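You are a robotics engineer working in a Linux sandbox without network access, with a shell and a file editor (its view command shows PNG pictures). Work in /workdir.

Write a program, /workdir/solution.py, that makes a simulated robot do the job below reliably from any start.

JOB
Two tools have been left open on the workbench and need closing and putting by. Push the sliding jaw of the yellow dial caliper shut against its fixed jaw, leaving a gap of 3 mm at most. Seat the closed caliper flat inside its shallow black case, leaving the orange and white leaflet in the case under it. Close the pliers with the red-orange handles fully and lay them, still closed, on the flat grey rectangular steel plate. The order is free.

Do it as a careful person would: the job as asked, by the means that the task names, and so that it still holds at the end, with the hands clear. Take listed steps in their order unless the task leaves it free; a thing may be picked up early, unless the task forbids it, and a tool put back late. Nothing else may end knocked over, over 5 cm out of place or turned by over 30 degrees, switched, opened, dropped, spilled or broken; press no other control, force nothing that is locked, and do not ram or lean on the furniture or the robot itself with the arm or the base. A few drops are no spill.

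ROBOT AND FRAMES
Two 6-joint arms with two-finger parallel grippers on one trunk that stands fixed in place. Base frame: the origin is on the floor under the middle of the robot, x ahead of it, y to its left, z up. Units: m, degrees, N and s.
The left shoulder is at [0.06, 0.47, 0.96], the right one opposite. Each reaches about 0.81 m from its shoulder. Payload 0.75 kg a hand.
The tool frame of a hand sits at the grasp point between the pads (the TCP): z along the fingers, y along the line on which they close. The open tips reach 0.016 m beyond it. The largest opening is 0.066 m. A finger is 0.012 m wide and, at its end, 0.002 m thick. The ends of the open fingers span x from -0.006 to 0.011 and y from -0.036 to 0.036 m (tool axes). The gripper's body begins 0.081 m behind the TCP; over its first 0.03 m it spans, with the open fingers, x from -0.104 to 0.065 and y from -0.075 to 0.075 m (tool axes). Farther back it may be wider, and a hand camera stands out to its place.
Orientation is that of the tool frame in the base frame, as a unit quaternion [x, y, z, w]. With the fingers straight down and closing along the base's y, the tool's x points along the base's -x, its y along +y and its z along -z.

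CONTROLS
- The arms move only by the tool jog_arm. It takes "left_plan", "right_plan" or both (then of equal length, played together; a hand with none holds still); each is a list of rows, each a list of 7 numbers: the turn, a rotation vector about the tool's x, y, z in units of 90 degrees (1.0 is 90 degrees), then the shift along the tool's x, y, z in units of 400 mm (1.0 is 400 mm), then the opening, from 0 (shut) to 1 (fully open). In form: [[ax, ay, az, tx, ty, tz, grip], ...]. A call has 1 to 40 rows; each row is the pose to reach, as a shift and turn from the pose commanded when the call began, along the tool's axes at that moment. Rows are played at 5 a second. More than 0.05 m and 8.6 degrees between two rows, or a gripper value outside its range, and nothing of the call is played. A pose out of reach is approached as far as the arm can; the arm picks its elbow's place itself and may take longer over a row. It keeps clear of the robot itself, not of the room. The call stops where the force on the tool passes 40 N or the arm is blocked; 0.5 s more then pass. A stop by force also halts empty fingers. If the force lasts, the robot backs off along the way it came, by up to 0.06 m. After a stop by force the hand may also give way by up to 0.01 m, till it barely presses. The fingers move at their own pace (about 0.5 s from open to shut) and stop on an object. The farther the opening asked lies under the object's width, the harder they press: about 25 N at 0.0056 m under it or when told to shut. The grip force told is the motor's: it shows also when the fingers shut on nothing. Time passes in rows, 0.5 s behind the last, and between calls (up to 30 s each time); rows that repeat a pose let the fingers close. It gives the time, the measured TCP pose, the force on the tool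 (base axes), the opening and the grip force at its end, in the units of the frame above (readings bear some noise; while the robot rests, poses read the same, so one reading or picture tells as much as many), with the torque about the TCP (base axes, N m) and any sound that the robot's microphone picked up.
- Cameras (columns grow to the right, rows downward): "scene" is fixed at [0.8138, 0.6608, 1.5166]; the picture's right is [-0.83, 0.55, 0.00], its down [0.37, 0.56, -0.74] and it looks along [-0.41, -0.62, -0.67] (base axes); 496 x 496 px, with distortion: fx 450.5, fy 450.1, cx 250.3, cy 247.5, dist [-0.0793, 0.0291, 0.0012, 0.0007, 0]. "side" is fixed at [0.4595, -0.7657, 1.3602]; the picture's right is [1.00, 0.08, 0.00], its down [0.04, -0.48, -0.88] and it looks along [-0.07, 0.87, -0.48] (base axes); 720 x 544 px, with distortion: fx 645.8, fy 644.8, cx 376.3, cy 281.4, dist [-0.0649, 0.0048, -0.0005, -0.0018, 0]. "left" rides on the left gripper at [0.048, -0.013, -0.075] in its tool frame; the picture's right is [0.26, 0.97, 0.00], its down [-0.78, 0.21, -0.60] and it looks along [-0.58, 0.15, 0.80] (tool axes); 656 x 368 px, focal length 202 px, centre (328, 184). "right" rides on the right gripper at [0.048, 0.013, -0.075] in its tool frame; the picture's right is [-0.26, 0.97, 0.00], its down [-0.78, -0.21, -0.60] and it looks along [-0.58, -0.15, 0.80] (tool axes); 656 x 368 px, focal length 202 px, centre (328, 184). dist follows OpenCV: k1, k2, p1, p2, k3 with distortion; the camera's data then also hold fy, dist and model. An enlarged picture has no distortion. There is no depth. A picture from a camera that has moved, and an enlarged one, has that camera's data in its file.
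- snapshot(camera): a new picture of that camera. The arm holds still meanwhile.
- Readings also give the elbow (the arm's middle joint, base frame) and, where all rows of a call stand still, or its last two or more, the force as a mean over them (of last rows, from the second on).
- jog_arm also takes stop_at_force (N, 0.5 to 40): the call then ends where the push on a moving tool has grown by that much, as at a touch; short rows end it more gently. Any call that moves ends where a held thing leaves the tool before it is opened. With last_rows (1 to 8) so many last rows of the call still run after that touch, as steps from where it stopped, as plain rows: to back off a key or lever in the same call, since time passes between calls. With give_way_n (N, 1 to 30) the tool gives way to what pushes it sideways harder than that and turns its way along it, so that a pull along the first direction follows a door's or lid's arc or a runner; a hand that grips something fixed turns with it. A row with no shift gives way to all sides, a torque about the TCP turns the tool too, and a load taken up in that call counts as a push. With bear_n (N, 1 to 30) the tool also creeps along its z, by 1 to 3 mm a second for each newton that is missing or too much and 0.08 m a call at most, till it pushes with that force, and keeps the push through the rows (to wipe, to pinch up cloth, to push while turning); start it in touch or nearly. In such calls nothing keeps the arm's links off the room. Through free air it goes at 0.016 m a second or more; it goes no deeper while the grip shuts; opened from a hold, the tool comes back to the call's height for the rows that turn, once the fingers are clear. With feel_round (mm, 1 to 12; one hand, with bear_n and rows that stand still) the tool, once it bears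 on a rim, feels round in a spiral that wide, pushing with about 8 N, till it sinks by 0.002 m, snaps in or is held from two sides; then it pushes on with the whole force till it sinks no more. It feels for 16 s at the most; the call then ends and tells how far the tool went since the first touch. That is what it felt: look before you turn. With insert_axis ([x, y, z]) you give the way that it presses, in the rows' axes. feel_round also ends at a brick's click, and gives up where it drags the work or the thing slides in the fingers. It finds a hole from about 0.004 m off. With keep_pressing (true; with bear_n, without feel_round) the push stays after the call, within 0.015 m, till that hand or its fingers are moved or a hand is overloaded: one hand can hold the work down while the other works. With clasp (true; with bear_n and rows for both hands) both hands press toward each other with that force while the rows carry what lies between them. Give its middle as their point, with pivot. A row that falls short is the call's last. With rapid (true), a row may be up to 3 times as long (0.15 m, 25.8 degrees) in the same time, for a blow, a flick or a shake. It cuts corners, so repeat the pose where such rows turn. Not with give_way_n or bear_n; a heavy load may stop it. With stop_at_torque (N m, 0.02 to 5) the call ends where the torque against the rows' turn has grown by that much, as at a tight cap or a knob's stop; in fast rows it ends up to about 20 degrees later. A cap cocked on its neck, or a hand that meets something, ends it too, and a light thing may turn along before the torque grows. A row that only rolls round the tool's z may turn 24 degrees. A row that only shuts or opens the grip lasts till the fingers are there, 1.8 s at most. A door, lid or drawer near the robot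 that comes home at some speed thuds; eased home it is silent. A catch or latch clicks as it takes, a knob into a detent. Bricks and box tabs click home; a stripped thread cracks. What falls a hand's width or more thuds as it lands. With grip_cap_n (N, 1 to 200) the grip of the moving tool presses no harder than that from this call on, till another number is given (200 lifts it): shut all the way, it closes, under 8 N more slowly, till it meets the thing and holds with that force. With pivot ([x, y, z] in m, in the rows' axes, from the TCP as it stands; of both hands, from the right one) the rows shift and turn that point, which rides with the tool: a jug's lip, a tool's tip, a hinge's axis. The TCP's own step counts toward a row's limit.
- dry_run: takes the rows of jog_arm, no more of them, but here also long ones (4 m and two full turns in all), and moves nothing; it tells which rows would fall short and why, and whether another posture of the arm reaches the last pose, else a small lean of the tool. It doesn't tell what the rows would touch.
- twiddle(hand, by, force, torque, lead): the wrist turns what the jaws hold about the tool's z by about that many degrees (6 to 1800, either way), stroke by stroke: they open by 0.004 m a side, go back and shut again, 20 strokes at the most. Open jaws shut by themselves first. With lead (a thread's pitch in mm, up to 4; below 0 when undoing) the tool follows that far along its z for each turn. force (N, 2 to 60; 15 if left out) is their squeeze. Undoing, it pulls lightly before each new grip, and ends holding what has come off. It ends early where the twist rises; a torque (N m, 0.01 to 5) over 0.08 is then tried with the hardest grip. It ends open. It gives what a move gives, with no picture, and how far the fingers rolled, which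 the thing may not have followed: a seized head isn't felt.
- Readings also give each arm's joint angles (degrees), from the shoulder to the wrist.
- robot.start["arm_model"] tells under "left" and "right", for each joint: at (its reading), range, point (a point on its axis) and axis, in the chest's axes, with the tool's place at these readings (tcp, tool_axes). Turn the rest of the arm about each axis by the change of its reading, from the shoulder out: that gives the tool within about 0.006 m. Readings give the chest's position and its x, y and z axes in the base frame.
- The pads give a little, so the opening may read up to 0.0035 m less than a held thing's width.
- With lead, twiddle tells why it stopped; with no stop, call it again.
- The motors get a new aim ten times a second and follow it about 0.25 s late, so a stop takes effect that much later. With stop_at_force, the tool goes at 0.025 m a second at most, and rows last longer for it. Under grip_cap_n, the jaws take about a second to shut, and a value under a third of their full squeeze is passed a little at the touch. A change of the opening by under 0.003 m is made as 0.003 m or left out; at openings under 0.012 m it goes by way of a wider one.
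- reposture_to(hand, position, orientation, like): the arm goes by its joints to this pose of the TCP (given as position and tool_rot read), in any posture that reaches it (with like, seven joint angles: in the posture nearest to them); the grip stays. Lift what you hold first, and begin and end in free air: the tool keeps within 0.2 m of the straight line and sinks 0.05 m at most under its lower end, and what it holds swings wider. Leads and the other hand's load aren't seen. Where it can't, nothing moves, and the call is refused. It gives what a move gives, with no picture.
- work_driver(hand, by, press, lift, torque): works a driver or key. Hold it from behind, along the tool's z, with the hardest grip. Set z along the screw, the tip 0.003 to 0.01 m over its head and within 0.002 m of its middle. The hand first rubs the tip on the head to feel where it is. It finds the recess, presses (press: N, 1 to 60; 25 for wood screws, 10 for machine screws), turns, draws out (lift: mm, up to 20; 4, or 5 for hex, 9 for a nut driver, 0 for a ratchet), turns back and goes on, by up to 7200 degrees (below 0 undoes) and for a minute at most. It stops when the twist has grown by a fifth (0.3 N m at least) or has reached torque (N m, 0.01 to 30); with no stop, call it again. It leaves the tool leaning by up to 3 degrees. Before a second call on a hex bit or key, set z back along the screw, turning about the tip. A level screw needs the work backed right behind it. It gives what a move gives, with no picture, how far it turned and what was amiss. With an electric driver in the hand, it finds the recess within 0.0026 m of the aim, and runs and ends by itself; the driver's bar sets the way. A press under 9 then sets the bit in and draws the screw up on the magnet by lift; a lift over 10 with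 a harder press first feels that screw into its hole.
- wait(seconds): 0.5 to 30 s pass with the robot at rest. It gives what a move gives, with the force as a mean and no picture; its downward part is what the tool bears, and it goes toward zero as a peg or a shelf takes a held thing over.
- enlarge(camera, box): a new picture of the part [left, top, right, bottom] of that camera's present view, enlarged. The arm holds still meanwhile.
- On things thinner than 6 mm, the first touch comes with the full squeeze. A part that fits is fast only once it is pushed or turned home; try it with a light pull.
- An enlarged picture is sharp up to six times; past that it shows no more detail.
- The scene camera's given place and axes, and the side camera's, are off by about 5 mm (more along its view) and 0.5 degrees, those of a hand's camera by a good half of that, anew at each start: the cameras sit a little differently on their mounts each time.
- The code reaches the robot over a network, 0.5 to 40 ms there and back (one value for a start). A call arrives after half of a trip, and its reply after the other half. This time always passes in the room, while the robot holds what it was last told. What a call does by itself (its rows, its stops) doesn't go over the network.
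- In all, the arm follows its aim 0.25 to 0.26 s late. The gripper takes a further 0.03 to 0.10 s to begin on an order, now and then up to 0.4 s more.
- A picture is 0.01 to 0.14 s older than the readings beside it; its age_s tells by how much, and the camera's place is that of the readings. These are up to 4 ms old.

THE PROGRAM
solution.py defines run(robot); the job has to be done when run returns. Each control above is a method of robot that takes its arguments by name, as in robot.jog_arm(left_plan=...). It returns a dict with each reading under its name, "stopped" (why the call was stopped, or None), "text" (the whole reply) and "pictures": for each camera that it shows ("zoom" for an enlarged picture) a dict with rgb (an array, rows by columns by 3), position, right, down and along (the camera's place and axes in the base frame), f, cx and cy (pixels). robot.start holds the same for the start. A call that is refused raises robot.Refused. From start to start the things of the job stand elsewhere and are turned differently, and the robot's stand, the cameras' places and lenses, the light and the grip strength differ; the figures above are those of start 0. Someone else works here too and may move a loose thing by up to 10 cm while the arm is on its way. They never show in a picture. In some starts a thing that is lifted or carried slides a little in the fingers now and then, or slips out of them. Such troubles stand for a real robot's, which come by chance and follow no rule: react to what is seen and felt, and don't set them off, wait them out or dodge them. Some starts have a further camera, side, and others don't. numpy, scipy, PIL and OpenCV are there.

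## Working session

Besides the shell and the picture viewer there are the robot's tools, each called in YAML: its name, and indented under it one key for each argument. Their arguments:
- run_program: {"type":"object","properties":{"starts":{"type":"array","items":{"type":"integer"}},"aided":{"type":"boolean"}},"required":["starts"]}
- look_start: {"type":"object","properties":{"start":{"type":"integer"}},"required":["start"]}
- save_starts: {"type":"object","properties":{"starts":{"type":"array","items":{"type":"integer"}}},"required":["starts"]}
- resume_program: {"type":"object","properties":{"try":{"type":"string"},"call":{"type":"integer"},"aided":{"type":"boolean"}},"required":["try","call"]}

Start 0 reads:
time: 0.0
left_position: [0.3047, 0.1807, 1.0877]
left_tool_rot: [0.0, 1.0, 0.004, -0.004]
left_wrist_force: [1.0, -0.4, 0.6]
left_moment: [0.0, 0.0, 0.02]
left_opening: 0.0659
left_gripper_force: 0.3
left_joint angles: [49.8, 4.6, 0.0, 79.1, 0.1, 97.1, 49.8]
left_elbow: [0.114, 0.4062, 1.2541]
right_position: [0.282, -0.0675, 1.0495]
right_tool_rot: [0.0, 1.0, -0.004, -0.002]
right_wrist_force: [-0.3, 0.1, 0.1]
right_moment: [-0.01, 0.05, 0.03]
right_opening: 0.0659
right_gripper_force: 0.0
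right_joint angles: [61.2, 21.1, 0.0, 63.0, -0.1, 96.5, 61.1]
right_elbow: [0.1391, -0.327, 1.219]
chest position: [0.0001, -0.0, 0.96]
chest axes: [[1.0, -0.0002, 0.0], [0.0002, 1.0, 0.0], [0.0, 0.0, 1.0]]
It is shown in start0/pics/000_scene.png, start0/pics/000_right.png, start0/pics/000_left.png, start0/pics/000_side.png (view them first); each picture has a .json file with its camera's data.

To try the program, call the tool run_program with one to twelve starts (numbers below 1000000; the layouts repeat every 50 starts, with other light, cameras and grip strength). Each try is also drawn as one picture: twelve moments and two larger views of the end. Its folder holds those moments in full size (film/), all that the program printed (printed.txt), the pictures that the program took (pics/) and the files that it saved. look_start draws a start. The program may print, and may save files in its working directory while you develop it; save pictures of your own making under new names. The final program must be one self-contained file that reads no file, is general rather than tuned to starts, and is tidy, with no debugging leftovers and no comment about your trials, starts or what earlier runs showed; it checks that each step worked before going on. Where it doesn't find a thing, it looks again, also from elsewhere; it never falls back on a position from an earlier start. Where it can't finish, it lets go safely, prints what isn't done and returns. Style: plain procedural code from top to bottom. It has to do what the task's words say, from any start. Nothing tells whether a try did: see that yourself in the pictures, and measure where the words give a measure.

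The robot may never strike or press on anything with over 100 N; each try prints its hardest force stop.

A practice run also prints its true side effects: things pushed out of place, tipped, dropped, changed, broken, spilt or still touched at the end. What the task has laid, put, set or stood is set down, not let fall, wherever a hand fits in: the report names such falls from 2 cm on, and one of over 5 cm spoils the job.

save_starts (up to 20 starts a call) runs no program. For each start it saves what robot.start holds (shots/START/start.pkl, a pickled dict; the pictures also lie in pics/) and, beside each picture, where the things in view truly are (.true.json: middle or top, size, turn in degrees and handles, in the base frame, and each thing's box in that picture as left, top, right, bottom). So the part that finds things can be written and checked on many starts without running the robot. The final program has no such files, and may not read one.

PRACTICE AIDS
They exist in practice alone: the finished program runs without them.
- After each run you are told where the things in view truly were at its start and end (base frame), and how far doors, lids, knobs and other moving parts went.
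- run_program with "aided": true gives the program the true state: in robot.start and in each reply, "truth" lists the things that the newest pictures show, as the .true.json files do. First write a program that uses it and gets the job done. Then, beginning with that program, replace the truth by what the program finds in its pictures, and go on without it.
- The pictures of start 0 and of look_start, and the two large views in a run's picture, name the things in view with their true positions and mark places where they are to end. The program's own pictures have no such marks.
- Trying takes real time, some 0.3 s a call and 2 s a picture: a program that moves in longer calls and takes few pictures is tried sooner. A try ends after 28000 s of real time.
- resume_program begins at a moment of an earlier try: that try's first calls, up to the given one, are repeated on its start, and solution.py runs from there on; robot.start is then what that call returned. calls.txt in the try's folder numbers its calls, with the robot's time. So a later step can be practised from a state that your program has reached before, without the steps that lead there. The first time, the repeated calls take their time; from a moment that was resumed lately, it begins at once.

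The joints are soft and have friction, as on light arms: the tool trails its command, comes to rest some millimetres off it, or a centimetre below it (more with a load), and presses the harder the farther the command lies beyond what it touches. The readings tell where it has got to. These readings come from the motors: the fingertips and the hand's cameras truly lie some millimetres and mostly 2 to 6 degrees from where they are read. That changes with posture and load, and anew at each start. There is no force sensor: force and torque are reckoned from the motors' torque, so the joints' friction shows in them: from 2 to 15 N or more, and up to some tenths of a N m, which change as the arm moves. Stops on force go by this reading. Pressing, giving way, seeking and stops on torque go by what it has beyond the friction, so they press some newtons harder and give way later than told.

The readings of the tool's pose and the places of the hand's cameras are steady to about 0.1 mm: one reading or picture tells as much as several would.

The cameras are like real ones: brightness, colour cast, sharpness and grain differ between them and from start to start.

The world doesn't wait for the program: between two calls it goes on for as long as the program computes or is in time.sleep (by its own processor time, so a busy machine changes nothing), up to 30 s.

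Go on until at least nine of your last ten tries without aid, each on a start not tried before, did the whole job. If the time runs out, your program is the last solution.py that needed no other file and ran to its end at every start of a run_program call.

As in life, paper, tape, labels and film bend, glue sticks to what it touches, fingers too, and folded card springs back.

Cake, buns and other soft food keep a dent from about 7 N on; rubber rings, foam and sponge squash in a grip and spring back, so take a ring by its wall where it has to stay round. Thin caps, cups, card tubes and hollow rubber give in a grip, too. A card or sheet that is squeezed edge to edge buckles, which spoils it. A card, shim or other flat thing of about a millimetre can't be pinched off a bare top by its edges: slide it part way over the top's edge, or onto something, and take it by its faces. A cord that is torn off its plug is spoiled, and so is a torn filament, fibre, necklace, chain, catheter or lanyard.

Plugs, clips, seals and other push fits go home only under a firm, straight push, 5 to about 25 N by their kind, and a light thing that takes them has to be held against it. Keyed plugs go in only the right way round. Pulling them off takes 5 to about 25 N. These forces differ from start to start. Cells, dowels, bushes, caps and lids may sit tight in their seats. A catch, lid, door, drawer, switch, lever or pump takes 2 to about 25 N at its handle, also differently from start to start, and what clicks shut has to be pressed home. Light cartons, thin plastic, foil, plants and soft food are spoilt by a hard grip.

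```bash
cd /workdir; ls -laR . | head -50; cat start0/pics/*.json; python3 -c "import cv2, scipy, numpy, sys; print(cv2.__version__, scipy.__version__, numpy.__version__, sys.version)"; nproc; free -g; pip list 2>/dev/null
```

```text
.:
total 16
drwxr-xr-x  4 agent agent 4096 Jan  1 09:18 .
drwxr-xr-x 22 root  root  4096 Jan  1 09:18 ..
drwxr-xr-x  2 agent agent 4096 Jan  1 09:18 pics
drwxr-xr-x  3 agent agent 4096 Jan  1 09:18 start0

./pics:
total 8
drwxr-xr-x 2 agent agent 4096 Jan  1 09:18 .
drwxr-xr-x 4 agent agent 4096 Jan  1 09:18 ..

./start0:
total 12
drwxr-xr-x 3 agent agent 4096 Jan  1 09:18 .
drwxr-xr-x 4 agent agent 4096 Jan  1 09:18 ..
drwxr-xr-x 2 agent agent 4096 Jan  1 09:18 pics

./start0/pics:
total 1628
drwxr-xr-x 2 agent agent   4096 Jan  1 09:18 .
drwxr-xr-x 3 agent agent   4096 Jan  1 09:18 ..
-rw-r--r-- 1 agent agent    195 Jan  1  1970 000_left.json
-rw-r--r-- 1 agent agent 390323 Jan  1  1970 000_left.png
-rw-r--r-- 1 agent agent    201 Jan  1  1970 000_right.json
-rw-r--r-- 1 agent agent 378283 Jan  1  1970 000_right.png
-rw-r--r-- 1 agent agent    276 Jan  1  1970 000_scene.json
-rw-r--r-- 1 agent agent 349531 Jan  1  1970 000_scene.png
-rw-r--r-- 1 agent agent    276 Jan  1  1970 000_side.json
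-rw-r--r-- 1 agent agent 515617 Jan  1  1970 000_side.png
{"position": [0.258, 0.1667, 1.163], "right": [-0.2568, 0.9664, 0.0127], "down": [0.7813, 0.1998, 0.5914], "along": [0.569, 0.1618, -0.8063], "f": 202.2, "cx": 328.0, "cy": 184.0, "age_s": 0.115}{"position": [0.2343, -0.0539, 1.1239], "right": [0.2564, 0.9666, -0.0092], "down": [0.7781, -0.2008, 0.5951], "along": [0.5733, -0.1598, -0.8036], "f": 202.2, "cx": 328.0, "cy": 184.0, "age_s": 0.103}{"position": [0.8138, 0.6608, 1.5166], "right": [-0.8333, 0.5528, 0.0], "down": [0.3728, 0.5619, -0.7385], "along": [-0.4082, -0.6154, -0.6743], "f": 450.5, "cx": 250.3, "cy": 247.5, "fy": 450.1, "dist": [-0.0793, 0.0291, 0.0012, 0.0007, 0], "model": "radial", "age_s": 0.119}{"position": [0.4595, -0.7657, 1.3602], "right": [0.997, 0.0774, 0.0], "down": [0.0373, -0.4809, -0.876], "along": [-0.0678, 0.8734, -0.4823], "f": 645.8, "cx": 376.3, "cy": 281.4, "fy": 644.8, "dist": [-0.0649, 0.0048, -0.0005, -0.0018, 0], "model": "radial", "age_s": 0.109}4.12.0 1.16.1 2.3.5 3.13.15 (main, Aug  5 2026, 12:25:43) [GCC 15.3.0]
2
               total        used        free      shared  buff/cache   available
Mem:               3           0           3           0           0           3
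Swap:              0           0           0
```

View /workdir/start0/pics/000_scene.png

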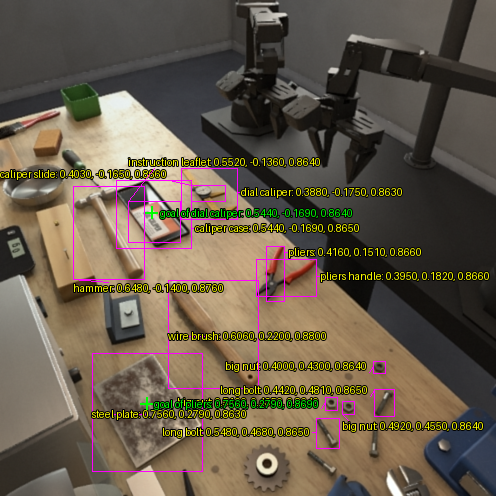

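View /workdir/start0/pics/000_right.png

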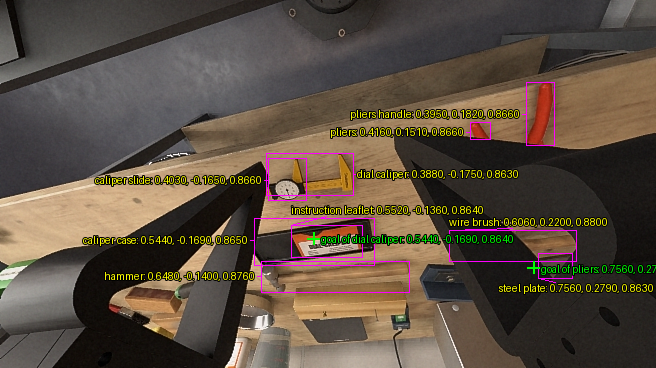

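View /workdir/start0/pics/000_left.png

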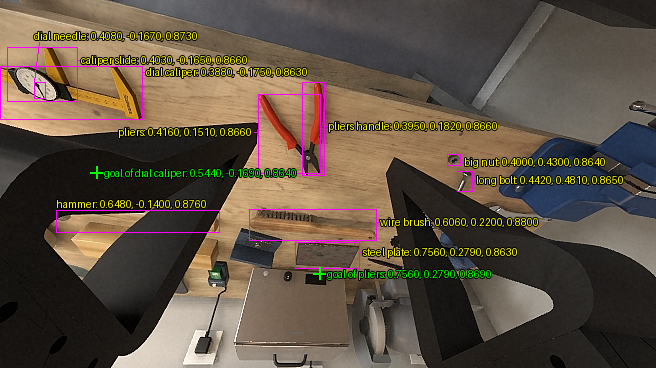

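View /workdir/start0/pics/000_side.png

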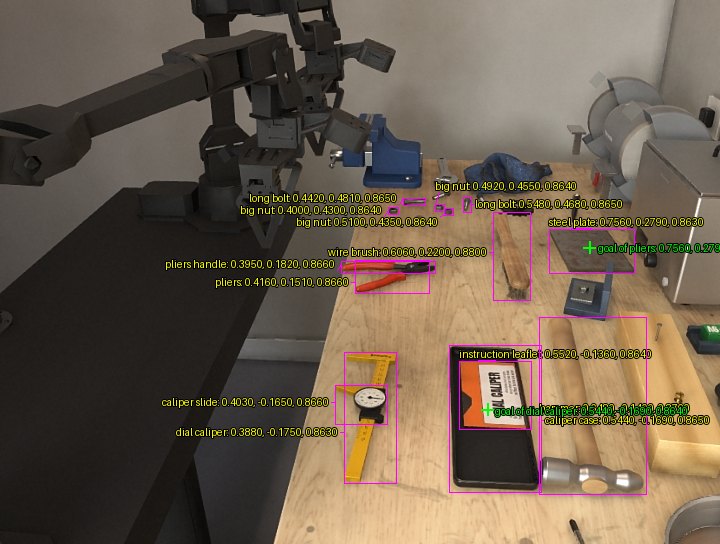

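save_starts:
  starts: [0,1,2,3,4,5,6,7,8,9,10,11,12,13,14,15,16,17,18,19]

```text
shots/0: start.pkl, pics/000_scene.true.json, pics/000_right.true.json, pics/000_left.true.json, pics/000_side.true.json
shots/1: start.pkl, pics/000_scene.true.json, pics/000_right.true.json, pics/000_left.true.json, pics/000_side.true.json
shots/2: start.pkl, pics/000_scene.true.json, pics/000_right.true.json, pics/000_left.true.json, pics/000_side.true.json
shots/3: start.pkl, pics/000_scene.true.json, pics/000_right.true.json, pics/000_left.true.json, pics/000_side.true.json
shots/4: start.pkl, pics/000_scene.true.json, pics/000_right.true.json, pics/000_left.true.json, pics/000_side.true.json
shots/5: start.pkl, pics/000_scene.true.json, pics/000_right.true.json, pics/000_left.true.json, pics/000_side.true.json
shots/6: start.pkl, pics/000_scene.true.json, pics/000_right.true.json, pics/000_left.true.json, pics/000_side.true.json
shots/7: start.pkl, pics/000_scene.true.json, pics/000_right.true.json, pics/000_left.true.json, pics/000_side.true.json
shots/8: start.pkl, pics/000_scene.true.json, pics/000_right.true.json, pics/000_left.true.json, pics/000_side.true.json
shots/9: start.pkl, pics/000_scene.true.json, pics/000_right.true.json, pics/000_left.true.json, pics/000_side.true.json
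shots/10: start.pkl, pics/000_scene.true.json, pics/000_right.true.json, pics/000_left.true.json, pics/000_side.true.json
shots/11: start.pkl, pics/000_scene.true.json, pics/000_right.true.json, pics/000_left.true.json, pics/000_side.true.json
shots/12: start.pkl, pics/000_scene.true.json, pics/000_right.true.json, pics/000_left.true.json, pics/000_side.true.json
shots/13: start.pkl, pics/000_scene.true.json, pics/000_right.true.json, pics/000_left.true.json, pics/000_side.true.json
shots/14: start.pkl, pics/000_scene.true.json, pics/000_right.true.json, pics/000_left.true.json, pics/000_side.true.json
shots/15: start.pkl, pics/000_scene.true.json, pics/000_right.true.json, pics/000_left.true.json, pics/000_side.true.json
shots/16: start.pkl, pics/000_scene.true.json, pics/000_right.true.json, pics/000_left.true.json, pics/000_side.true.json
shots/17: start.pkl, pics/000_scene.true.json, pics/000_right.true.json, pics/000_left.true.json, pics/000_side.true.json
shots/18: start.pkl, pics/000_scene.true.json, pics/000_right.true.json, pics/000_left.true.json, pics/000_side.true.json
shots/19: start.pkl, pics/000_scene.true.json, pics/000_right.true.json, pics/000_left.true.json, pics/000_side.true.json
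```

```bash
cd /workdir; ls shots/0 shots/0/pics; cat shots/0/pics/000_scene.true.json; echo; python3 -c "
import pickle
s=pickle.load(open('shots/0/start.pkl','rb'))
for k,v in s.items():
    if k=='pictures':
        for c,p in v.items(): print(c,{a:(b.shape if hasattr(b,'shape') else b) for a,b in p.items()})
    else: print(k,repr(v))
"
```

```text
shots/0:
pics
start.pkl

shots/0/pics:
000_left.json
000_left.png
000_left.true.json
000_right.json
000_right.png
000_right.true.json
000_scene.json
000_scene.png
000_scene.true.json
000_side.json
000_side.png
000_side.true.json
{"time_s": 0.0, "things": [{"name": "caliper slide", "centre": [0.403, -0.165, 0.866], "handles": [[0.405, -0.183, 0.868]], "moves": "slides", "axis": [-0.09, -1.0, 0.0], "now": 0.06, "shut_open": [0.0, 0.135], "box": [191, 185, 225, 201]}, {"name": "dial caliper", "centre": [0.388, -0.175, 0.863], "size": [0.225, 0.065, 0.007], "yaw": -95.0, "tilt": 0, "foot_top_z": [0.86, 0.867], "box": [181, 168, 237, 219]}, {"name": "caliper case", "top": [0.544, -0.169, 0.864], "size": [0.237, 0.082], "yaw": -90.0}, {"name": "pliers handle", "centre": [0.395, 0.182, 0.866], "handles": [[0.371, 0.183, 0.866]], "moves": "turns", "axis": [0.0, 0.0, -1.0], "pivot": [0.444, 0.18, 0.866], "now": 30.0, "shut_open": [0.0, 32.0], "box": [256, 259, 316, 296]}, {"name": "pliers", "centre": [0.416, 0.151, 0.866], "size": [0.155, 0.034, 0.013], "yaw": 38.0, "tilt": 0, "foot_top_z": [0.86, 0.873], "box": [266, 246, 284, 301]}, {"name": "steel plate", "centre": [0.756, 0.279, 0.863], "size": [0.16, 0.11, 0.006], "yaw": 93.0, "tilt": 0, "foot_top_z": [0.86, 0.866], "box": [92, 353, 202, 471]}, {"name": "dial needle", "centre": [0.408, -0.167, 0.873], "moves": "turns", "axis": [0.0, 0.0, -1.0], "pivot": [0.404, -0.166, 0.872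], "now": 2160.0, "shut_open": [0.0, 360.0]}, {"name": "instruction leaflet", "centre": [0.552, -0.136, 0.864], "corners": [[0.59, -0.2, 0.864], [0.59, -0.073, 0.864], [0.514, -0.073, 0.864], [0.514, -0.2, 0.865]], "top_z": 0.865, "own_corners": [[0.59, -0.2, 0.864], [0.59, -0.073, 0.864], [0.514, -0.073, 0.864], [0.514, -0.2, 0.865]], "lies_open": 1.0, "box": [128, 201, 180, 242]}, {"name": "caliper case", "centre": [0.544, -0.169, 0.865], "size": [0.243, 0.088, 0.011], "yaw": -90.0, "tilt": 0, "foot_top_z": [0.86, 0.871], "box": [116, 180, 191, 248]}, {"name": "big nut", "centre": [0.4, 0.43, 0.864], "size": [0.019, 0.016, 0.008], "yaw": -50.0, "tilt": 0, "foot_top_z": [0.86, 0.868], "box": [373, 361, 385, 373]}, {"name": "wire brush", "centre": [0.606, 0.22, 0.88], "size": [0.266, 0.03, 0.04], "yaw": -88.0, "tilt": 0, "foot_top_z": [0.86, 0.9], "handles": [[0.603, 0.296, 0.893]], "box": [168, 280, 258, 388]}, {"name": "big nut", "centre": [0.51, 0.435, 0.864], "size": [0.019, 0.016, 0.008], "yaw": -90.0, "tilt": 0, "foot_top_z": [0.86, 0.868], "box": [325, 397, 337, 410]}, {"name": "long bolt", "centre": [0.442, 0.481, 0.865], "size": [0.045, 0.015, 0.013], "yaw": 20.0, "tilt": 3, "foot_top_z": [0.858, 0.873], "box": [374, 389, 394, 416]}, {"name": "big nut", "centre": [0.492, 0.455, 0.864], "size": [0.019, 0.016, 0.008], "yaw": -70.0, "tilt": 0, "foot_top_z": [0.86, 0.868], "box": [342, 401, 354, 414]}, {"name": "hammer", "centre": [0.648, -0.14, 0.876], "size": [0.31, 0.106, 0.031], "yaw": -93.0, "tilt": 0, "foot_top_z": [0.86, 0.891], "handles": [[0.652, -0.07, 0.873]], "box": [73, 186, 144, 279]}, {"name": "long bolt", "centre": [0.548, 0.468, 0.865], "size": [0.045, 0.015, 0.013], "yaw": -98.0, "tilt": 3, "foot_top_z": [0.858, 0.873], "box": [316, 418, 339, 448]}]}
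stopped None
text 'time: 0.0\nleft_position: [0.3047, 0.1807, 1.0877]\nleft_tool_rot: [0.0, 1.0, 0.004, -0.004]\nleft_wrist_force: [1.0, -0.4, 0.6]\nleft_moment: [0.0, 0.0, 0.02]\nleft_opening: 0.0659\nleft_gripper_force: 0.3\nleft_joint angles: [49.8, 4.6, 0.0, 79.1, 0.1, 97.1, 49.8]\nleft_elbow: [0.114, 0.4062, 1.2541]\nright_position: [0.282, -0.0675, 1.0495]\nright_tool_rot: [0.0, 1.0, -0.004, -0.002]\nright_wrist_force: [-0.3, 0.1, 0.1]\nright_moment: [-0.01, 0.05, 0.03]\nright_opening: 0.0659\nright_gripper_force: 0.0\nright_joint angles: [61.2, 21.1, 0.0, 63.0, -0.1, 96.5, 61.1]\nright_elbow: [0.1391, -0.327, 1.219]\nchest position: [0.0001, -0.0, 0.96]\nchest axes: [[1.0, -0.0002, 0.0], [0.0002, 1.0, 0.0], [0.0, 0.0, 1.0]]'
time 0.0
left_position [0.3047, 0.1807, 1.0877]
left_tool_rot [0.0, 1.0, 0.004, -0.004]
left_wrist_force [1.0, -0.4, 0.6]
left_moment [0.0, 0.0, 0.02]
left_opening 0.0659
left_gripper_force 0.3
left_joint angles [49.8, 4.6, 0.0, 79.1, 0.1, 97.1, 49.8]
left_elbow [0.114, 0.4062, 1.2541]
right_position [0.282, -0.0675, 1.0495]
right_tool_rot [0.0, 1.0, -0.004, -0.002]
right_wrist_force [-0.3, 0.1, 0.1]
right_moment [-0.01, 0.05, 0.03]
right_opening 0.0659
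right_gripper_force 0.0
right_joint angles [61.2, 21.1, 0.0, 63.0, -0.1, 96.5, 61.1]
right_elbow [0.1391, -0.327, 1.219]
chest position [0.0001, -0.0, 0.96]
chest axes [[1.0, -0.0002, 0.0], [0.0002, 1.0, 0.0], [0.0, 0.0, 1.0]]
scene {'position': (3,), 'right': (3,), 'down': (3,), 'along': (3,), 'f': 450.5, 'cx': 250.3, 'cy': 247.5, 'fy': 450.1, 'dist': (5,), 'model': 'radial', 'age_s': 0.119, 'rgb': (496, 496, 3)}
right {'position': (3,), 'right': (3,), 'down': (3,), 'along': (3,), 'f': 202.2, 'cx': 328.0, 'cy': 184.0, 'age_s': 0.103, 'rgb': (368, 656, 3)}
left {'position': (3,), 'right': (3,), 'down': (3,), 'along': (3,), 'f': 202.2, 'cx': 328.0, 'cy': 184.0, 'age_s': 0.115, 'rgb': (368, 656, 3)}
side {'position': (3,), 'right': (3,), 'down': (3,), 'along': (3,), 'f': 645.8, 'cx': 376.3, 'cy': 281.4, 'fy': 644.8, 'dist': (5,), 'model': 'radial', 'age_s': 0.109, 'rgb': (544, 720, 3)}
arm_model {'left': {'at': [49.75, 4.56, 0.0, 79.05, 0.06, 97.13, 49.77], 'range': [[-175.0, 175.0], [-104.0, 70.0], [0.0, 0.0], [2.0, 178.0], [-175.0, 175.0], [-105.0, 126.0], [-175.0, 175.0]], 'point': [[0.06, 0.47, -0.048], [0.06, 0.47, 0.0], [0.06, 0.47, 0.0], [0.1138, 0.4065, 0.2943], [0.2422, 0.2548, 0.3166], [0.3064, 0.1789, 0.3277], [0.3054, 0.1799, 0.2229]], 'axis': [[0.0, 0.0, -1.0], [0.7633, 0.6461, 0.0], [0.0, 0.0, 0.0], [0.7633, 0.6461, 0.0], [-0.6421, 0.7585, -0.1112], [0.7634, 0.646, -0.001], [0.0092, -0.0093, 0.9999]], 'slides': [False, False, False, False, False, False, False], 'tcp': [0.3046, 0.1808, 0.1279], 'tool_axes': [[-1.0, -0.0009, 0.0084], [-0.0008, 1.0, 0.0093], [-0.0084, 0.0093, -0.9999]]}, 'right': {'at': [61.16, 21.07, 0.0, 63.04, -0.07, 96.47, 61.14], 'range': [[-175.0, 175.0], [-104.0, 70.0], [0.0, 0.0], [2.0, 178.0], [-175.0, 175.0], [-105.0, 126.0], [-175.0,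 175.0]], 'point': [[0.06, -0.47, -0.0481], [0.06, -0.47, 0.0], [0.06, -0.47, 0.0], [0.1388, -0.3268, 0.2585], [0.2348, -0.1526, 0.2791], [0.2827, -0.0654, 0.2893], [0.2823, -0.0664, 0.1846]], 'axis': [[0.0, 0.0, 1.0], [-0.876, 0.4823, 0.0], [0.0, 0.0, 0.0], [-0.876, 0.4823, 0.0], [0.4798, 0.8714, 0.1027], [-0.8759, 0.4824, -0.0012], [-0.0039, -0.0095, -0.9999]], 'slides': [False, False, False, False, False, False, False], 'tcp': [0.282, -0.0673, 0.0896], 'tool_axes': [[-1.0, 0.0005, 0.0031], [0.0005, 1.0, -0.0095], [-0.0031, -0.0095, -1.0]]}}
```

save_starts:
  starts: [20,21,22,23,24,25,26,27,28,29,30,31,32,33,34,35,36,37,38,39]

```text
shots/20: start.pkl, pics/000_scene.true.json, pics/000_right.true.json, pics/000_left.true.json, pics/000_side.true.json
shots/21: start.pkl, pics/000_scene.true.json, pics/000_right.true.json, pics/000_left.true.json, pics/000_side.true.json
shots/22: start.pkl, pics/000_scene.true.json, pics/000_right.true.json, pics/000_left.true.json, pics/000_side.true.json
shots/23: start.pkl, pics/000_scene.true.json, pics/000_right.true.json, pics/000_left.true.json, pics/000_side.true.json
shots/24: start.pkl, pics/000_scene.true.json, pics/000_right.true.json, pics/000_left.true.json, pics/000_side.true.json
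shots/25: start.pkl, pics/000_scene.true.json, pics/000_right.true.json, pics/000_left.true.json, pics/000_side.true.json
shots/26: start.pkl, pics/000_scene.true.json, pics/000_right.true.json, pics/000_left.true.json, pics/000_side.true.json
shots/27: start.pkl, pics/000_scene.true.json, pics/000_right.true.json, pics/000_left.true.json, pics/000_side.true.json
shots/28: start.pkl, pics/000_scene.true.json, pics/000_right.true.json, pics/000_left.true.json, pics/000_side.true.json
shots/29: start.pkl, pics/000_scene.true.json, pics/000_right.true.json, pics/000_left.true.json, pics/000_side.true.json
shots/30: start.pkl, pics/000_scene.true.json, pics/000_right.true.json, pics/000_left.true.json, pics/000_side.true.json
shots/31: start.pkl, pics/000_scene.true.json, pics/000_right.true.json, pics/000_left.true.json, pics/000_side.true.json
shots/32: start.pkl, pics/000_scene.true.json, pics/000_right.true.json, pics/000_left.true.json, pics/000_side.true.json
shots/33: start.pkl, pics/000_scene.true.json, pics/000_right.true.json, pics/000_left.true.json, pics/000_side.true.json
shots/34: start.pkl, pics/000_scene.true.json, pics/000_right.true.json, pics/000_left.true.json, pics/000_side.true.json
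shots/35: start.pkl, pics/000_scene.true.json, pics/000_right.true.json, pics/000_left.true.json, pics/000_side.true.json
shots/36: start.pkl, pics/000_scene.true.json, pics/000_right.true.json, pics/000_left.true.json, pics/000_side.true.json
shots/37: start.pkl, pics/000_scene.true.json, pics/000_right.true.json, pics/000_left.true.json, pics/000_side.true.json
shots/38: start.pkl, pics/000_scene.true.json, pics/000_right.true.json, pics/000_left.true.json, pics/000_side.true.json
shots/39: start.pkl, pics/000_scene.true.json, pics/000_right.true.json, pics/000_left.true.json, pics/000_side.true.json
```

```bash
cd /workdir; cat > summ.py <<'E'
import json,glob,pickle,os,numpy as np
def truth(s):
    d={}
    for f in glob.glob(f'shots/{s}/pics/000_*.true.json'):
        for t in json.load(open(f))['things']:
            n=t['name']
            if n=='caliper case' and 'top' in t: n='case top'
            if n in d and d[n].get('centre')!=t.get('centre'): n=n+str(t.get('centre'))
            d[n]=t
    return d
if __name__=='__main__':
  for s in sorted(int(x) for x in os.listdir('shots')):
    d=truth(s); st=pickle.load(open(f'shots/{s}/start.pkl','rb'))
    g=lambda n:(d[n]['centre'],d[n].get('yaw'),d[n].get('size')) if n in d else None
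    print(s,list(st['pictures']), st['chest position'], st['pictures']['scene']['position'])
    print('   cal',g('dial caliper'),d['caliper slide']['now'],'case',g('caliper case'))
    print('   pl',g('pliers'),d['pliers handle']['now'],'plate',g('steel plate'))
    print('   ',[ (k) for k in d if k not in('dial caliper','caliper slide','caliper case','case top','pliers','pliers handle','steel plate','dial needle','instruction leaflet') and 'nut' not in k and 'bolt' not in k])
E
python3 summ.py
```

```text
0 ['scene', 'right', 'left', 'side'] [0.0001, -0.0, 0.96] [0.8138 0.6608 1.5166]
   cal ([0.388, -0.175, 0.863], -95.0, [0.225, 0.065, 0.007]) 0.06 case ([0.544, -0.169, 0.865], -90.0, [0.243, 0.088, 0.011])
   pl ([0.416, 0.151, 0.866], 38.0, [0.155, 0.034, 0.013]) 30.0 plate ([0.756, 0.279, 0.863], 93.0, [0.16, 0.11, 0.006])
    ['wire brush', 'hammer']
1 ['scene', 'right', 'left', 'side'] [0.0, -0.0001, 0.9602] [0.7601 0.6662 1.5284]
   cal ([0.391, -0.136, 0.863], -84.0, [0.225, 0.065, 0.007]) 0.06 case ([0.544, -0.169, 0.865], -90.0, [0.243, 0.088, 0.011])
   pl ([0.456, 0.131, 0.866], -91.0, [0.155, 0.034, 0.013]) 30.0 plate ([0.736, 0.292, 0.863], 179.0, [0.16, 0.11, 0.006])
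    ['wire brush', 'hammer']
2 ['scene', 'right', 'left', 'side'] [-0.0, 0.0, 0.96] [ 0.8673 -0.2793  1.7023]
   cal ([0.364, -0.197, 0.863], -82.0, [0.225, 0.065, 0.007]) 0.06 case ([0.494, -0.219, 0.865], -90.0, [0.243, 0.088, 0.011])
   pl ([0.436, 0.085, 0.866], 58.0, [0.155, 0.034, 0.013]) 30.0 plate ([0.698, 0.23, 0.863], -109.0, [0.16, 0.11, 0.006])
    ['wire brush', 'hammer', 'clamp bracket', 'started screw']
3 ['scene', 'right', 'left', 'side'] [0.0, -0.0, 0.9599] [ 0.7111 -0.5798  1.5662]
   cal ([0.355, -0.187, 0.863], -70.0, [0.225, 0.065, 0.007]) 0.06 case ([0.494, -0.169, 0.865], -90.0, [0.243, 0.088, 0.011])
   pl ([0.371, 0.248, 0.866], 179.0, [0.155, 0.034, 0.013]) 30.0 plate ([0.707, 0.274, 0.863], -92.0, [0.16, 0.11, 0.006])
    ['wire brush']
4 ['scene', 'right', 'left', 'side'] [-0.0, -0.0001, 0.96] [ 0.8333 -0.5555  1.4948]
   cal ([0.342, -0.181, 0.863], -87.0, [0.225, 0.065, 0.007]) 0.06 case ([0.494, -0.169, 0.865], -90.0, [0.243, 0.088, 0.011])
   pl ([0.336, 0.12, 0.866], -125.0, [0.155, 0.034, 0.013]) 30.0 plate ([0.682, 0.274, 0.863], -125.0, [0.16, 0.11, 0.006])
    ['wire brush', 'hammer', 'started screw']
5 ['scene', 'right', 'left', 'side'] [-0.0, 0.0002, 0.9599] [ 0.2548 -0.5044  1.6878]
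   cal ([0.348, -0.185, 0.863], -87.0, [0.225, 0.065, 0.007]) 0.06 case ([0.494, -0.119, 0.865], -90.0, [0.243, 0.088, 0.011])
   pl ([0.467, 0.307, 0.866], 69.0, [0.155, 0.034, 0.013]) 30.0 plate ([0.679, 0.368, 0.863], 3.0, [0.16, 0.11, 0.006])
    ['wire brush', 'hammer']
6 ['scene', 'right', 'left', 'side'] [0.0001, 0.0, 0.96] [ 0.6309 -0.5682  1.5644]
   cal ([0.379, -0.139, 0.863], -103.0, [0.225, 0.065, 0.007]) 0.06 case ([0.494, -0.119, 0.865], -90.0, [0.243, 0.088, 0.011])
   pl ([0.456, 0.344, 0.866], 101.0, [0.155, 0.034, 0.013]) 30.0 plate ([0.67, 0.34, 0.863], -81.0, [0.16, 0.11, 0.006])
    ['wire brush']
7 ['scene', 'right', 'left', 'side'] [-0.0001, -0.0, 0.96] [ 0.828  -0.9201  1.4993]
   cal ([0.447, 0.091, 0.863], 82.0, [0.225, 0.065, 0.007]) 0.06 case None
   pl ([0.401, 0.285, 0.866], -152.0, [0.155, 0.034, 0.013]) 30.0 plate ([0.737, 0.302, 0.863], 8.0, [0.16, 0.11, 0.006])
    ['spent battery tub', 'sanding block', 'cross screwdriver', 'paint brush', 'wire brush']
8 ['scene', 'right', 'left', 'side'] [-0.0001, -0.0, 0.96] [ 0.6242 -0.6475  1.9569]
   cal ([0.306, -0.115, 0.863], -83.0, [0.225, 0.065, 0.007]) 0.06 case ([0.444, -0.169, 0.865], -90.0, [0.243, 0.088, 0.011])
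   pl ([0.415, 0.294, 0.866], 110.0, [0.155, 0.034, 0.013]) 30.0 plate ([0.629, 0.273, 0.863], 97.0, [0.16, 0.11, 0.006])
    ['wire brush', 'hammer']
9 ['scene', 'right', 'left', 'side'] [-0.0002, 0.0, 0.96] [ 0.2674 -0.6578  1.4729]
   cal ([0.391, -0.153, 0.863], -86.0, [0.225, 0.065, 0.007]) 0.06 case ([0.494, -0.169, 0.865], -90.0, [0.243, 0.088, 0.011])
   pl ([0.386, 0.037, 0.866], -40.0, [0.155, 0.034, 0.013]) 30.0 plate ([0.663, 0.291, 0.863], 85.0, [0.16, 0.11, 0.006])
    ['wire brush', 'hammer', 'clamp bracket']
10 ['scene', 'right', 'left', 'side'] [-0.0, -0.0002, 0.96] [ 0.9108 -0.4361  1.6063]
   cal ([0.425, -0.158, 0.863], -94.0, [0.225, 0.065, 0.007]) 0.06 case ([0.544, -0.169, 0.865], -90.0, [0.243, 0.088, 0.011])
   pl ([0.422, 0.205, 0.866], 41.0, [0.155, 0.034, 0.013]) 30.0 plate ([0.727, 0.265, 0.863], -180.0, [0.16, 0.11, 0.006])
    ['wire brush', 'hammer']
11 ['scene', 'right', 'left', 'side'] [0.0002, 0.0, 0.9598] [ 0.6324 -0.5978  1.623 ]
   cal ([0.381, -0.256, 0.863], -90.0, [0.225, 0.065, 0.007]) 0.06 case ([0.494, -0.169, 0.865], -90.0, [0.243, 0.088, 0.011])
   pl ([0.406, 0.169, 0.866], 167.0, [0.155, 0.034, 0.013]) 30.0 plate ([0.678, 0.291, 0.863], 4.0, [0.16, 0.11, 0.006])
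    ['wire brush', 'hammer']
12 ['scene', 'right', 'left', 'side'] [-0.0, -0.0001, 0.9601] [ 0.8198 -0.2079  1.7152]
   cal ([0.294, -0.051, 0.863], 83.0, [0.225, 0.065, 0.007]) 0.06 case ([0.444, -0.169, 0.865], -90.0, [0.243, 0.088, 0.011])
   pl ([0.339, 0.311, 0.866], -18.0, [0.155, 0.034, 0.013]) 30.0 plate ([0.644, 0.292, 0.863], 95.0, [0.16, 0.11, 0.006])
    ['wire brush']
13 ['scene', 'right', 'left', 'side'] [0.0001, -0.0001, 0.96] [ 0.9317 -0.2119  1.7359]
   cal ([0.35, -0.172, 0.863], -100.0, [0.225, 0.065, 0.007]) 0.06 case ([0.363, 0.11, 0.865], 88.0, [0.243, 0.088, 0.011])
   pl ([0.384, 0.351, 0.866], -127.0, [0.155, 0.034, 0.013]) 30.0 plate ([0.682, 0.283, 0.863], -177.0, [0.16, 0.11, 0.006])
    ['wire brush']
14 ['scene', 'right', 'left', 'side'] [-0.0002, -0.0, 0.9599] [0.8714 0.6113 1.5078]
   cal ([0.303, -0.155, 0.863], -84.0, [0.225, 0.065, 0.007]) 0.06 case ([0.444, -0.119, 0.865], -90.0, [0.243, 0.088, 0.011])
   pl ([0.388, 0.252, 0.866], -64.0, [0.155, 0.034, 0.013]) 30.0 plate ([0.667, 0.31, 0.863], 89.0, [0.16, 0.11, 0.006])
    ['wire brush', 'hammer', 'started nail', 'pine batten', 'started screw']
15 ['scene', 'right', 'left', 'side'] [0.0001, -0.0001, 0.96] [0.644  0.6069 1.7013]
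   cal ([0.373, -0.163, 0.863], -81.0, [0.225, 0.065, 0.007]) 0.06 case ([0.544, -0.119, 0.865], -90.0, [0.243, 0.088, 0.011])
   pl ([0.422, 0.098, 0.866], -136.0, [0.155, 0.034, 0.013]) 30.0 plate ([0.734, 0.362, 0.863], -3.0, [0.16, 0.11, 0.006])
    ['wire brush', 'hammer']
16 ['scene', 'right', 'left', 'side'] [-0.0, -0.0, 0.96] [ 0.32   -0.6056  1.5706]
   cal ([0.288, -0.175, 0.863], -70.0, [0.225, 0.065, 0.007]) 0.06 case ([0.444, -0.169, 0.865], -90.0, [0.243, 0.088, 0.011])
   pl ([0.329, 0.136, 0.866], -139.0, [0.155, 0.034, 0.013]) 30.0 plate ([0.641, 0.263, 0.863], -70.0, [0.16, 0.11, 0.006])
    ['wire brush', 'hammer', 'clamp bracket']
17 ['scene', 'right', 'left', 'side'] [0.0001, 0.0, 0.96] [ 0.9815 -0.843   1.6093]
   cal ([0.375, -0.04, 0.863], -107.0, [0.225, 0.065, 0.007]) 0.06 case ([0.544, -0.119, 0.865], -90.0, [0.243, 0.088, 0.011])
   pl ([0.41, 0.189, 0.866], -93.0, [0.155, 0.034, 0.013]) 30.0 plate ([0.751, 0.327, 0.863], -95.0, [0.16, 0.11, 0.006])
    ['wire brush', 'hammer']
18 ['scene', 'right', 'left', 'side'] [0.0, 0.0, 0.9599] [0.7307 0.6228 1.5373]
   cal ([0.331, -0.222, 0.863], -71.0, [0.225, 0.065, 0.007]) 0.06 case ([0.349, 0.048, 0.865], 83.0, [0.243, 0.088, 0.011])
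   pl ([0.364, 0.291, 0.866], 89.0, [0.155, 0.034, 0.013]) 30.0 plate ([0.656, 0.274, 0.863], 88.0, [0.16, 0.11, 0.006])
    ['wire brush']
19 ['scene', 'right', 'left', 'side'] [-0.0, 0.0, 0.96] [0.575  0.7754 1.9912]
   cal ([0.388, -0.067, 0.863], -116.0, [0.225, 0.065, 0.007]) 0.06 case ([0.544, -0.169, 0.865], -90.0, [0.243, 0.088, 0.011])
   pl ([0.45, 0.307, 0.866], -15.0, [0.155, 0.034, 0.013]) 30.0 plate ([0.739, 0.324, 0.863], 177.0, [0.16, 0.11, 0.006])
    ['wire brush', 'vice jaw']
20 ['scene', 'right', 'left', 'side'] [-0.0, 0.0, 0.96] [ 0.7855 -0.5625  1.4685]
   cal ([0.295, -0.091, 0.863], -126.0, [0.225, 0.065, 0.007]) 0.06 case ([0.444, -0.119, 0.865], -90.0, [0.243, 0.088, 0.011])
   pl ([0.362, 0.317, 0.866], -53.0, [0.155, 0.034, 0.013]) 30.0 plate ([0.655, 0.319, 0.863], -98.0, [0.16, 0.11, 0.006])
    ['wire brush', 'hammer']
21 ['scene', 'right', 'left', 'side'] [-0.0, -0.0, 0.9601] [ 0.7241 -0.4631  1.6922]
   cal ([0.399, -0.172, 0.863], -91.0, [0.225, 0.065, 0.007]) 0.06 case ([0.494, -0.219, 0.865], -90.0, [0.243, 0.088, 0.011])
   pl ([0.391, 0.187, 0.866], -10.0, [0.155, 0.034, 0.013]) 30.0 plate ([0.701, 0.237, 0.863], 91.0, [0.16, 0.11, 0.006])
    ['wire brush']
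22 ['scene', 'right', 'left', 'side'] [0.0, -0.0001, 0.9601] [0.6168 0.6694 1.5631]
   cal ([0.388, -0.01, 0.863], 97.0, [0.225, 0.065, 0.007]) 0.06 case ([0.494, -0.169, 0.865], -90.0, [0.243, 0.088, 0.011])
   pl ([0.423, 0.326, 0.866], 34.0, [0.155, 0.034, 0.013]) 30.0 plate ([0.698, 0.275, 0.863], -86.0, [0.16, 0.11, 0.006])
    ['wire brush']
23 ['scene', 'right', 'left', 'side'] [0.0001, -0.0, 0.9599] [ 0.8069 -0.6796  1.4731]
   cal ([0.424, -0.243, 0.863], -99.0, [0.225, 0.065, 0.007]) 0.06 case ([0.544, -0.169, 0.865], -90.0, [0.243, 0.088, 0.011])
   pl ([0.39, 0.176, 0.866], 10.0, [0.155, 0.034, 0.013]) 29.9 plate ([0.738, 0.274, 0.863], -102.0, [0.16, 0.11, 0.006])
    ['wire brush', 'hammer']
24 ['scene', 'right', 'left', 'side'] [-0.0002, 0.0, 0.9599] [ 0.8616 -0.5313  1.5405]
   cal ([0.318, -0.193, 0.863], -101.0, [0.225, 0.065, 0.007]) 0.06 case ([0.494, -0.169, 0.865], -90.0, [0.243, 0.088, 0.011])
   pl ([0.401, 0.169, 0.866], -44.0, [0.155, 0.034, 0.013]) 30.0 plate ([0.692, 0.28, 0.863], -109.0, [0.16, 0.11, 0.006])
    ['wire brush']
25 ['scene', 'right', 'left', 'side'] [-0.0, -0.0, 0.9601] [0.4425 0.6344 1.6733]
   cal ([0.36, -0.084, 0.863], -76.0, [0.225, 0.065, 0.007]) 0.06 case ([0.494, -0.119, 0.865], -90.0, [0.243, 0.088, 0.011])
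   pl ([0.424, 0.252, 0.866], 176.0, [0.155, 0.034, 0.013]) 30.0 plate ([0.673, 0.356, 0.863], 179.0, [0.16, 0.11, 0.006])
    ['wire brush', 'hammer', 'started nail']
26 ['scene', 'right', 'left', 'side'] [0.0, -0.0, 0.96] [ 0.7326 -0.7107  1.4375]
   cal ([0.342, -0.228, 0.863], -91.0, [0.225, 0.065, 0.007]) 0.06 case ([0.439, -0.184, 0.865], -91.0, [0.243, 0.088, 0.011])
   pl ([0.382, 0.219, 0.866], -39.0, [0.155, 0.034, 0.013]) 30.0 plate ([0.709, 0.241, 0.863], 89.0, [0.16, 0.11, 0.006])
    ['wire brush']
27 ['scene', 'right', 'left', 'side'] [-0.0001, 0.0, 0.96] [ 0.8116 -0.4973  1.6285]
   cal ([0.348, -0.146, 0.863], -82.0, [0.225, 0.065, 0.007]) 0.06 case ([0.494, -0.219, 0.865], -90.0, [0.243, 0.088, 0.011])
   pl ([0.39, 0.251, 0.866], 80.0, [0.155, 0.034, 0.013]) 30.0 plate ([0.692, 0.259, 0.863], 1.0, [0.16, 0.11, 0.006])
    ['wire brush']
28 ['scene', 'right', 'left', 'side'] [-0.0, -0.0001, 0.96] [0.5826 0.6787 1.6456]
   cal ([0.423, -0.082, 0.863], -92.0, [0.225, 0.065, 0.007]) 0.06 case ([0.544, -0.119, 0.865], -90.0, [0.243, 0.088, 0.011])
   pl ([0.492, 0.382, 0.866], 94.0, [0.155, 0.034, 0.013]) 30.0 plate ([0.709, 0.321, 0.863], 98.0, [0.16, 0.11, 0.006])
    ['wire brush', 'hammer']
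29 ['scene', 'right', 'left', 'side'] [0.0001, 0.0001, 0.9601] [0.6463 0.5868 1.626 ]
   cal ([0.346, -0.208, 0.863], -100.0, [0.225, 0.065, 0.007]) 0.06 case ([0.494, -0.169, 0.865], -90.0, [0.243, 0.088, 0.011])
   pl ([0.399, 0.205, 0.866], 132.0, [0.155, 0.034, 0.013]) 30.0 plate ([0.674, 0.273, 0.863], -94.0, [0.16, 0.11, 0.006])
    ['wire brush']
30 ['scene', 'right', 'left', 'side'] [-0.0002, 0.0, 0.96] [ 0.6825 -0.4585  1.6324]
   cal ([0.359, -0.144, 0.863], -75.0, [0.225, 0.065, 0.007]) 0.06 case ([0.494, -0.119, 0.865], -90.0, [0.243, 0.088, 0.011])
   pl ([0.325, 0.15, 0.866], -92.0, [0.155, 0.034, 0.013]) 30.0 plate ([0.67, 0.34, 0.863], -81.0, [0.16, 0.11, 0.006])
    ['wire brush', 'hammer', 'clamp bracket']
31 ['scene', 'right', 'left', 'side'] [0.0001, -0.0001, 0.96] [0.7919 0.3306 1.7114]
   cal ([0.304, -0.002, 0.863], 92.0, [0.225, 0.065, 0.007]) 0.06 case ([0.426, -0.208, 0.865], -91.0, [0.243, 0.088, 0.011])
   pl ([0.285, 0.222, 0.866], 34.0, [0.155, 0.034, 0.013]) 29.9 plate ([0.629, 0.276, 0.863], 93.0, [0.16, 0.11, 0.006])
    ['wire brush', 'hammer']
32 ['scene', 'right', 'left', 'side'] [-0.0001, -0.0, 0.9601] [ 0.843  -0.3859  1.6476]
   cal ([0.394, -0.188, 0.863], -93.0, [0.225, 0.065, 0.007]) 0.06 case ([0.494, -0.119, 0.865], -90.0, [0.243, 0.088, 0.011])
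   pl ([0.316, 0.33, 0.866], -97.0, [0.155, 0.034, 0.013]) 30.0 plate ([0.681, 0.325, 0.863], -127.0, [0.16, 0.11, 0.006])
    ['wire brush', 'hammer']
33 ['scene', 'right', 'left', 'side'] [-0.0001, 0.0001, 0.9601] [0.7086 0.5134 1.6646]
   cal ([0.375, -0.304, 0.863], -90.0, [0.225, 0.065, 0.007]) 0.06 case ([0.494, -0.219, 0.865], -90.0, [0.243, 0.088, 0.011])
   pl ([0.339, 0.296, 0.866], 147.0, [0.155, 0.034, 0.013]) 30.0 plate ([0.709, 0.235, 0.863], 89.0, [0.16, 0.11, 0.006])
    ['wire brush', 'clamp bracket']
34 ['scene', 'right', 'left', 'side'] [-0.0, -0.0002, 0.9601] [0.6271 0.6713 1.4949]
   cal ([0.345, 0.016, 0.863], 58.0, [0.225, 0.065, 0.007]) 0.06 case None
   pl ([0.359, 0.245, 0.866], -18.0, [0.155, 0.034, 0.013]) 30.0 plate ([0.656, 0.241, 0.863], 93.0, [0.16, 0.11, 0.006])
    ['vice jaw']
35 ['scene', 'right', 'left', 'side'] [-0.0001, 0.0001, 0.9601] [ 0.9594 -0.4017  1.4893]
   cal ([0.405, -0.009, 0.863], 73.0, [0.225, 0.065, 0.007]) 0.06 case ([0.544, -0.119, 0.865], -90.0, [0.243, 0.088, 0.011])
   pl ([0.432, 0.234, 0.866], -33.0, [0.155, 0.034, 0.013]) 30.0 plate ([0.699, 0.308, 0.863], -88.0, [0.16, 0.11, 0.006])
    ['wire brush']
36 ['scene', 'right', 'left', 'side'] [0.0002, -0.0001, 0.9602] [ 0.7911 -0.5718  1.4174]
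   cal ([0.342, -0.034, 0.863], -103.0, [0.225, 0.065, 0.007]) 0.06 case ([0.494, -0.119, 0.865], -90.0, [0.243, 0.088, 0.011])
   pl ([0.418, 0.243, 0.866], 140.0, [0.155, 0.034, 0.013]) 30.0 plate ([0.69, 0.34, 0.863], -102.0, [0.16, 0.11, 0.006])
    ['wire brush', 'hammer']
37 ['scene', 'right', 'left', 'side'] [0.0002, -0.0, 0.9598] [ 0.8477 -0.3771  1.6507]
   cal ([0.428, 0.083, 0.863], 57.0, [0.225, 0.065, 0.007]) 0.06 case None
   pl ([0.467, 0.281, 0.866], 56.0, [0.155, 0.034, 0.013]) 30.0 plate ([0.667, 0.352, 0.863], 87.0, [0.16, 0.11, 0.006])
    ['wire brush', 'sprocket']
38 ['scene', 'right', 'left', 'side'] [-0.0, -0.0001, 0.9601] [ 0.6713 -0.5333  1.6072]
   cal ([0.314, -0.197, 0.863], -88.0, [0.225, 0.065, 0.007]) 0.06 case ([0.444, -0.119, 0.865], -90.0, [0.243, 0.088, 0.011])
   pl ([0.289, 0.14, 0.866], -52.0, [0.155, 0.034, 0.013]) 30.0 plate ([0.643, 0.337, 0.863], 70.0, [0.16, 0.11, 0.006])
    ['wire brush', 'hammer', 'clamp bracket']
39 ['scene', 'right', 'left', 'side'] [0.0, -0.0, 0.9599] [ 0.7671 -0.5204  1.5651]
   cal ([0.265, -0.19, 0.863], -82.0, [0.225, 0.065, 0.007]) 0.06 case ([0.444, -0.169, 0.865], -90.0, [0.243, 0.088, 0.011])
   pl ([0.31, 0.133, 0.866], -89.0, [0.155, 0.034, 0.013]) 30.0 plate ([0.624, 0.319, 0.863], -5.0, [0.16, 0.11, 0.006])
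    ['wire brush', 'clamp bracket', 'hammer']
```

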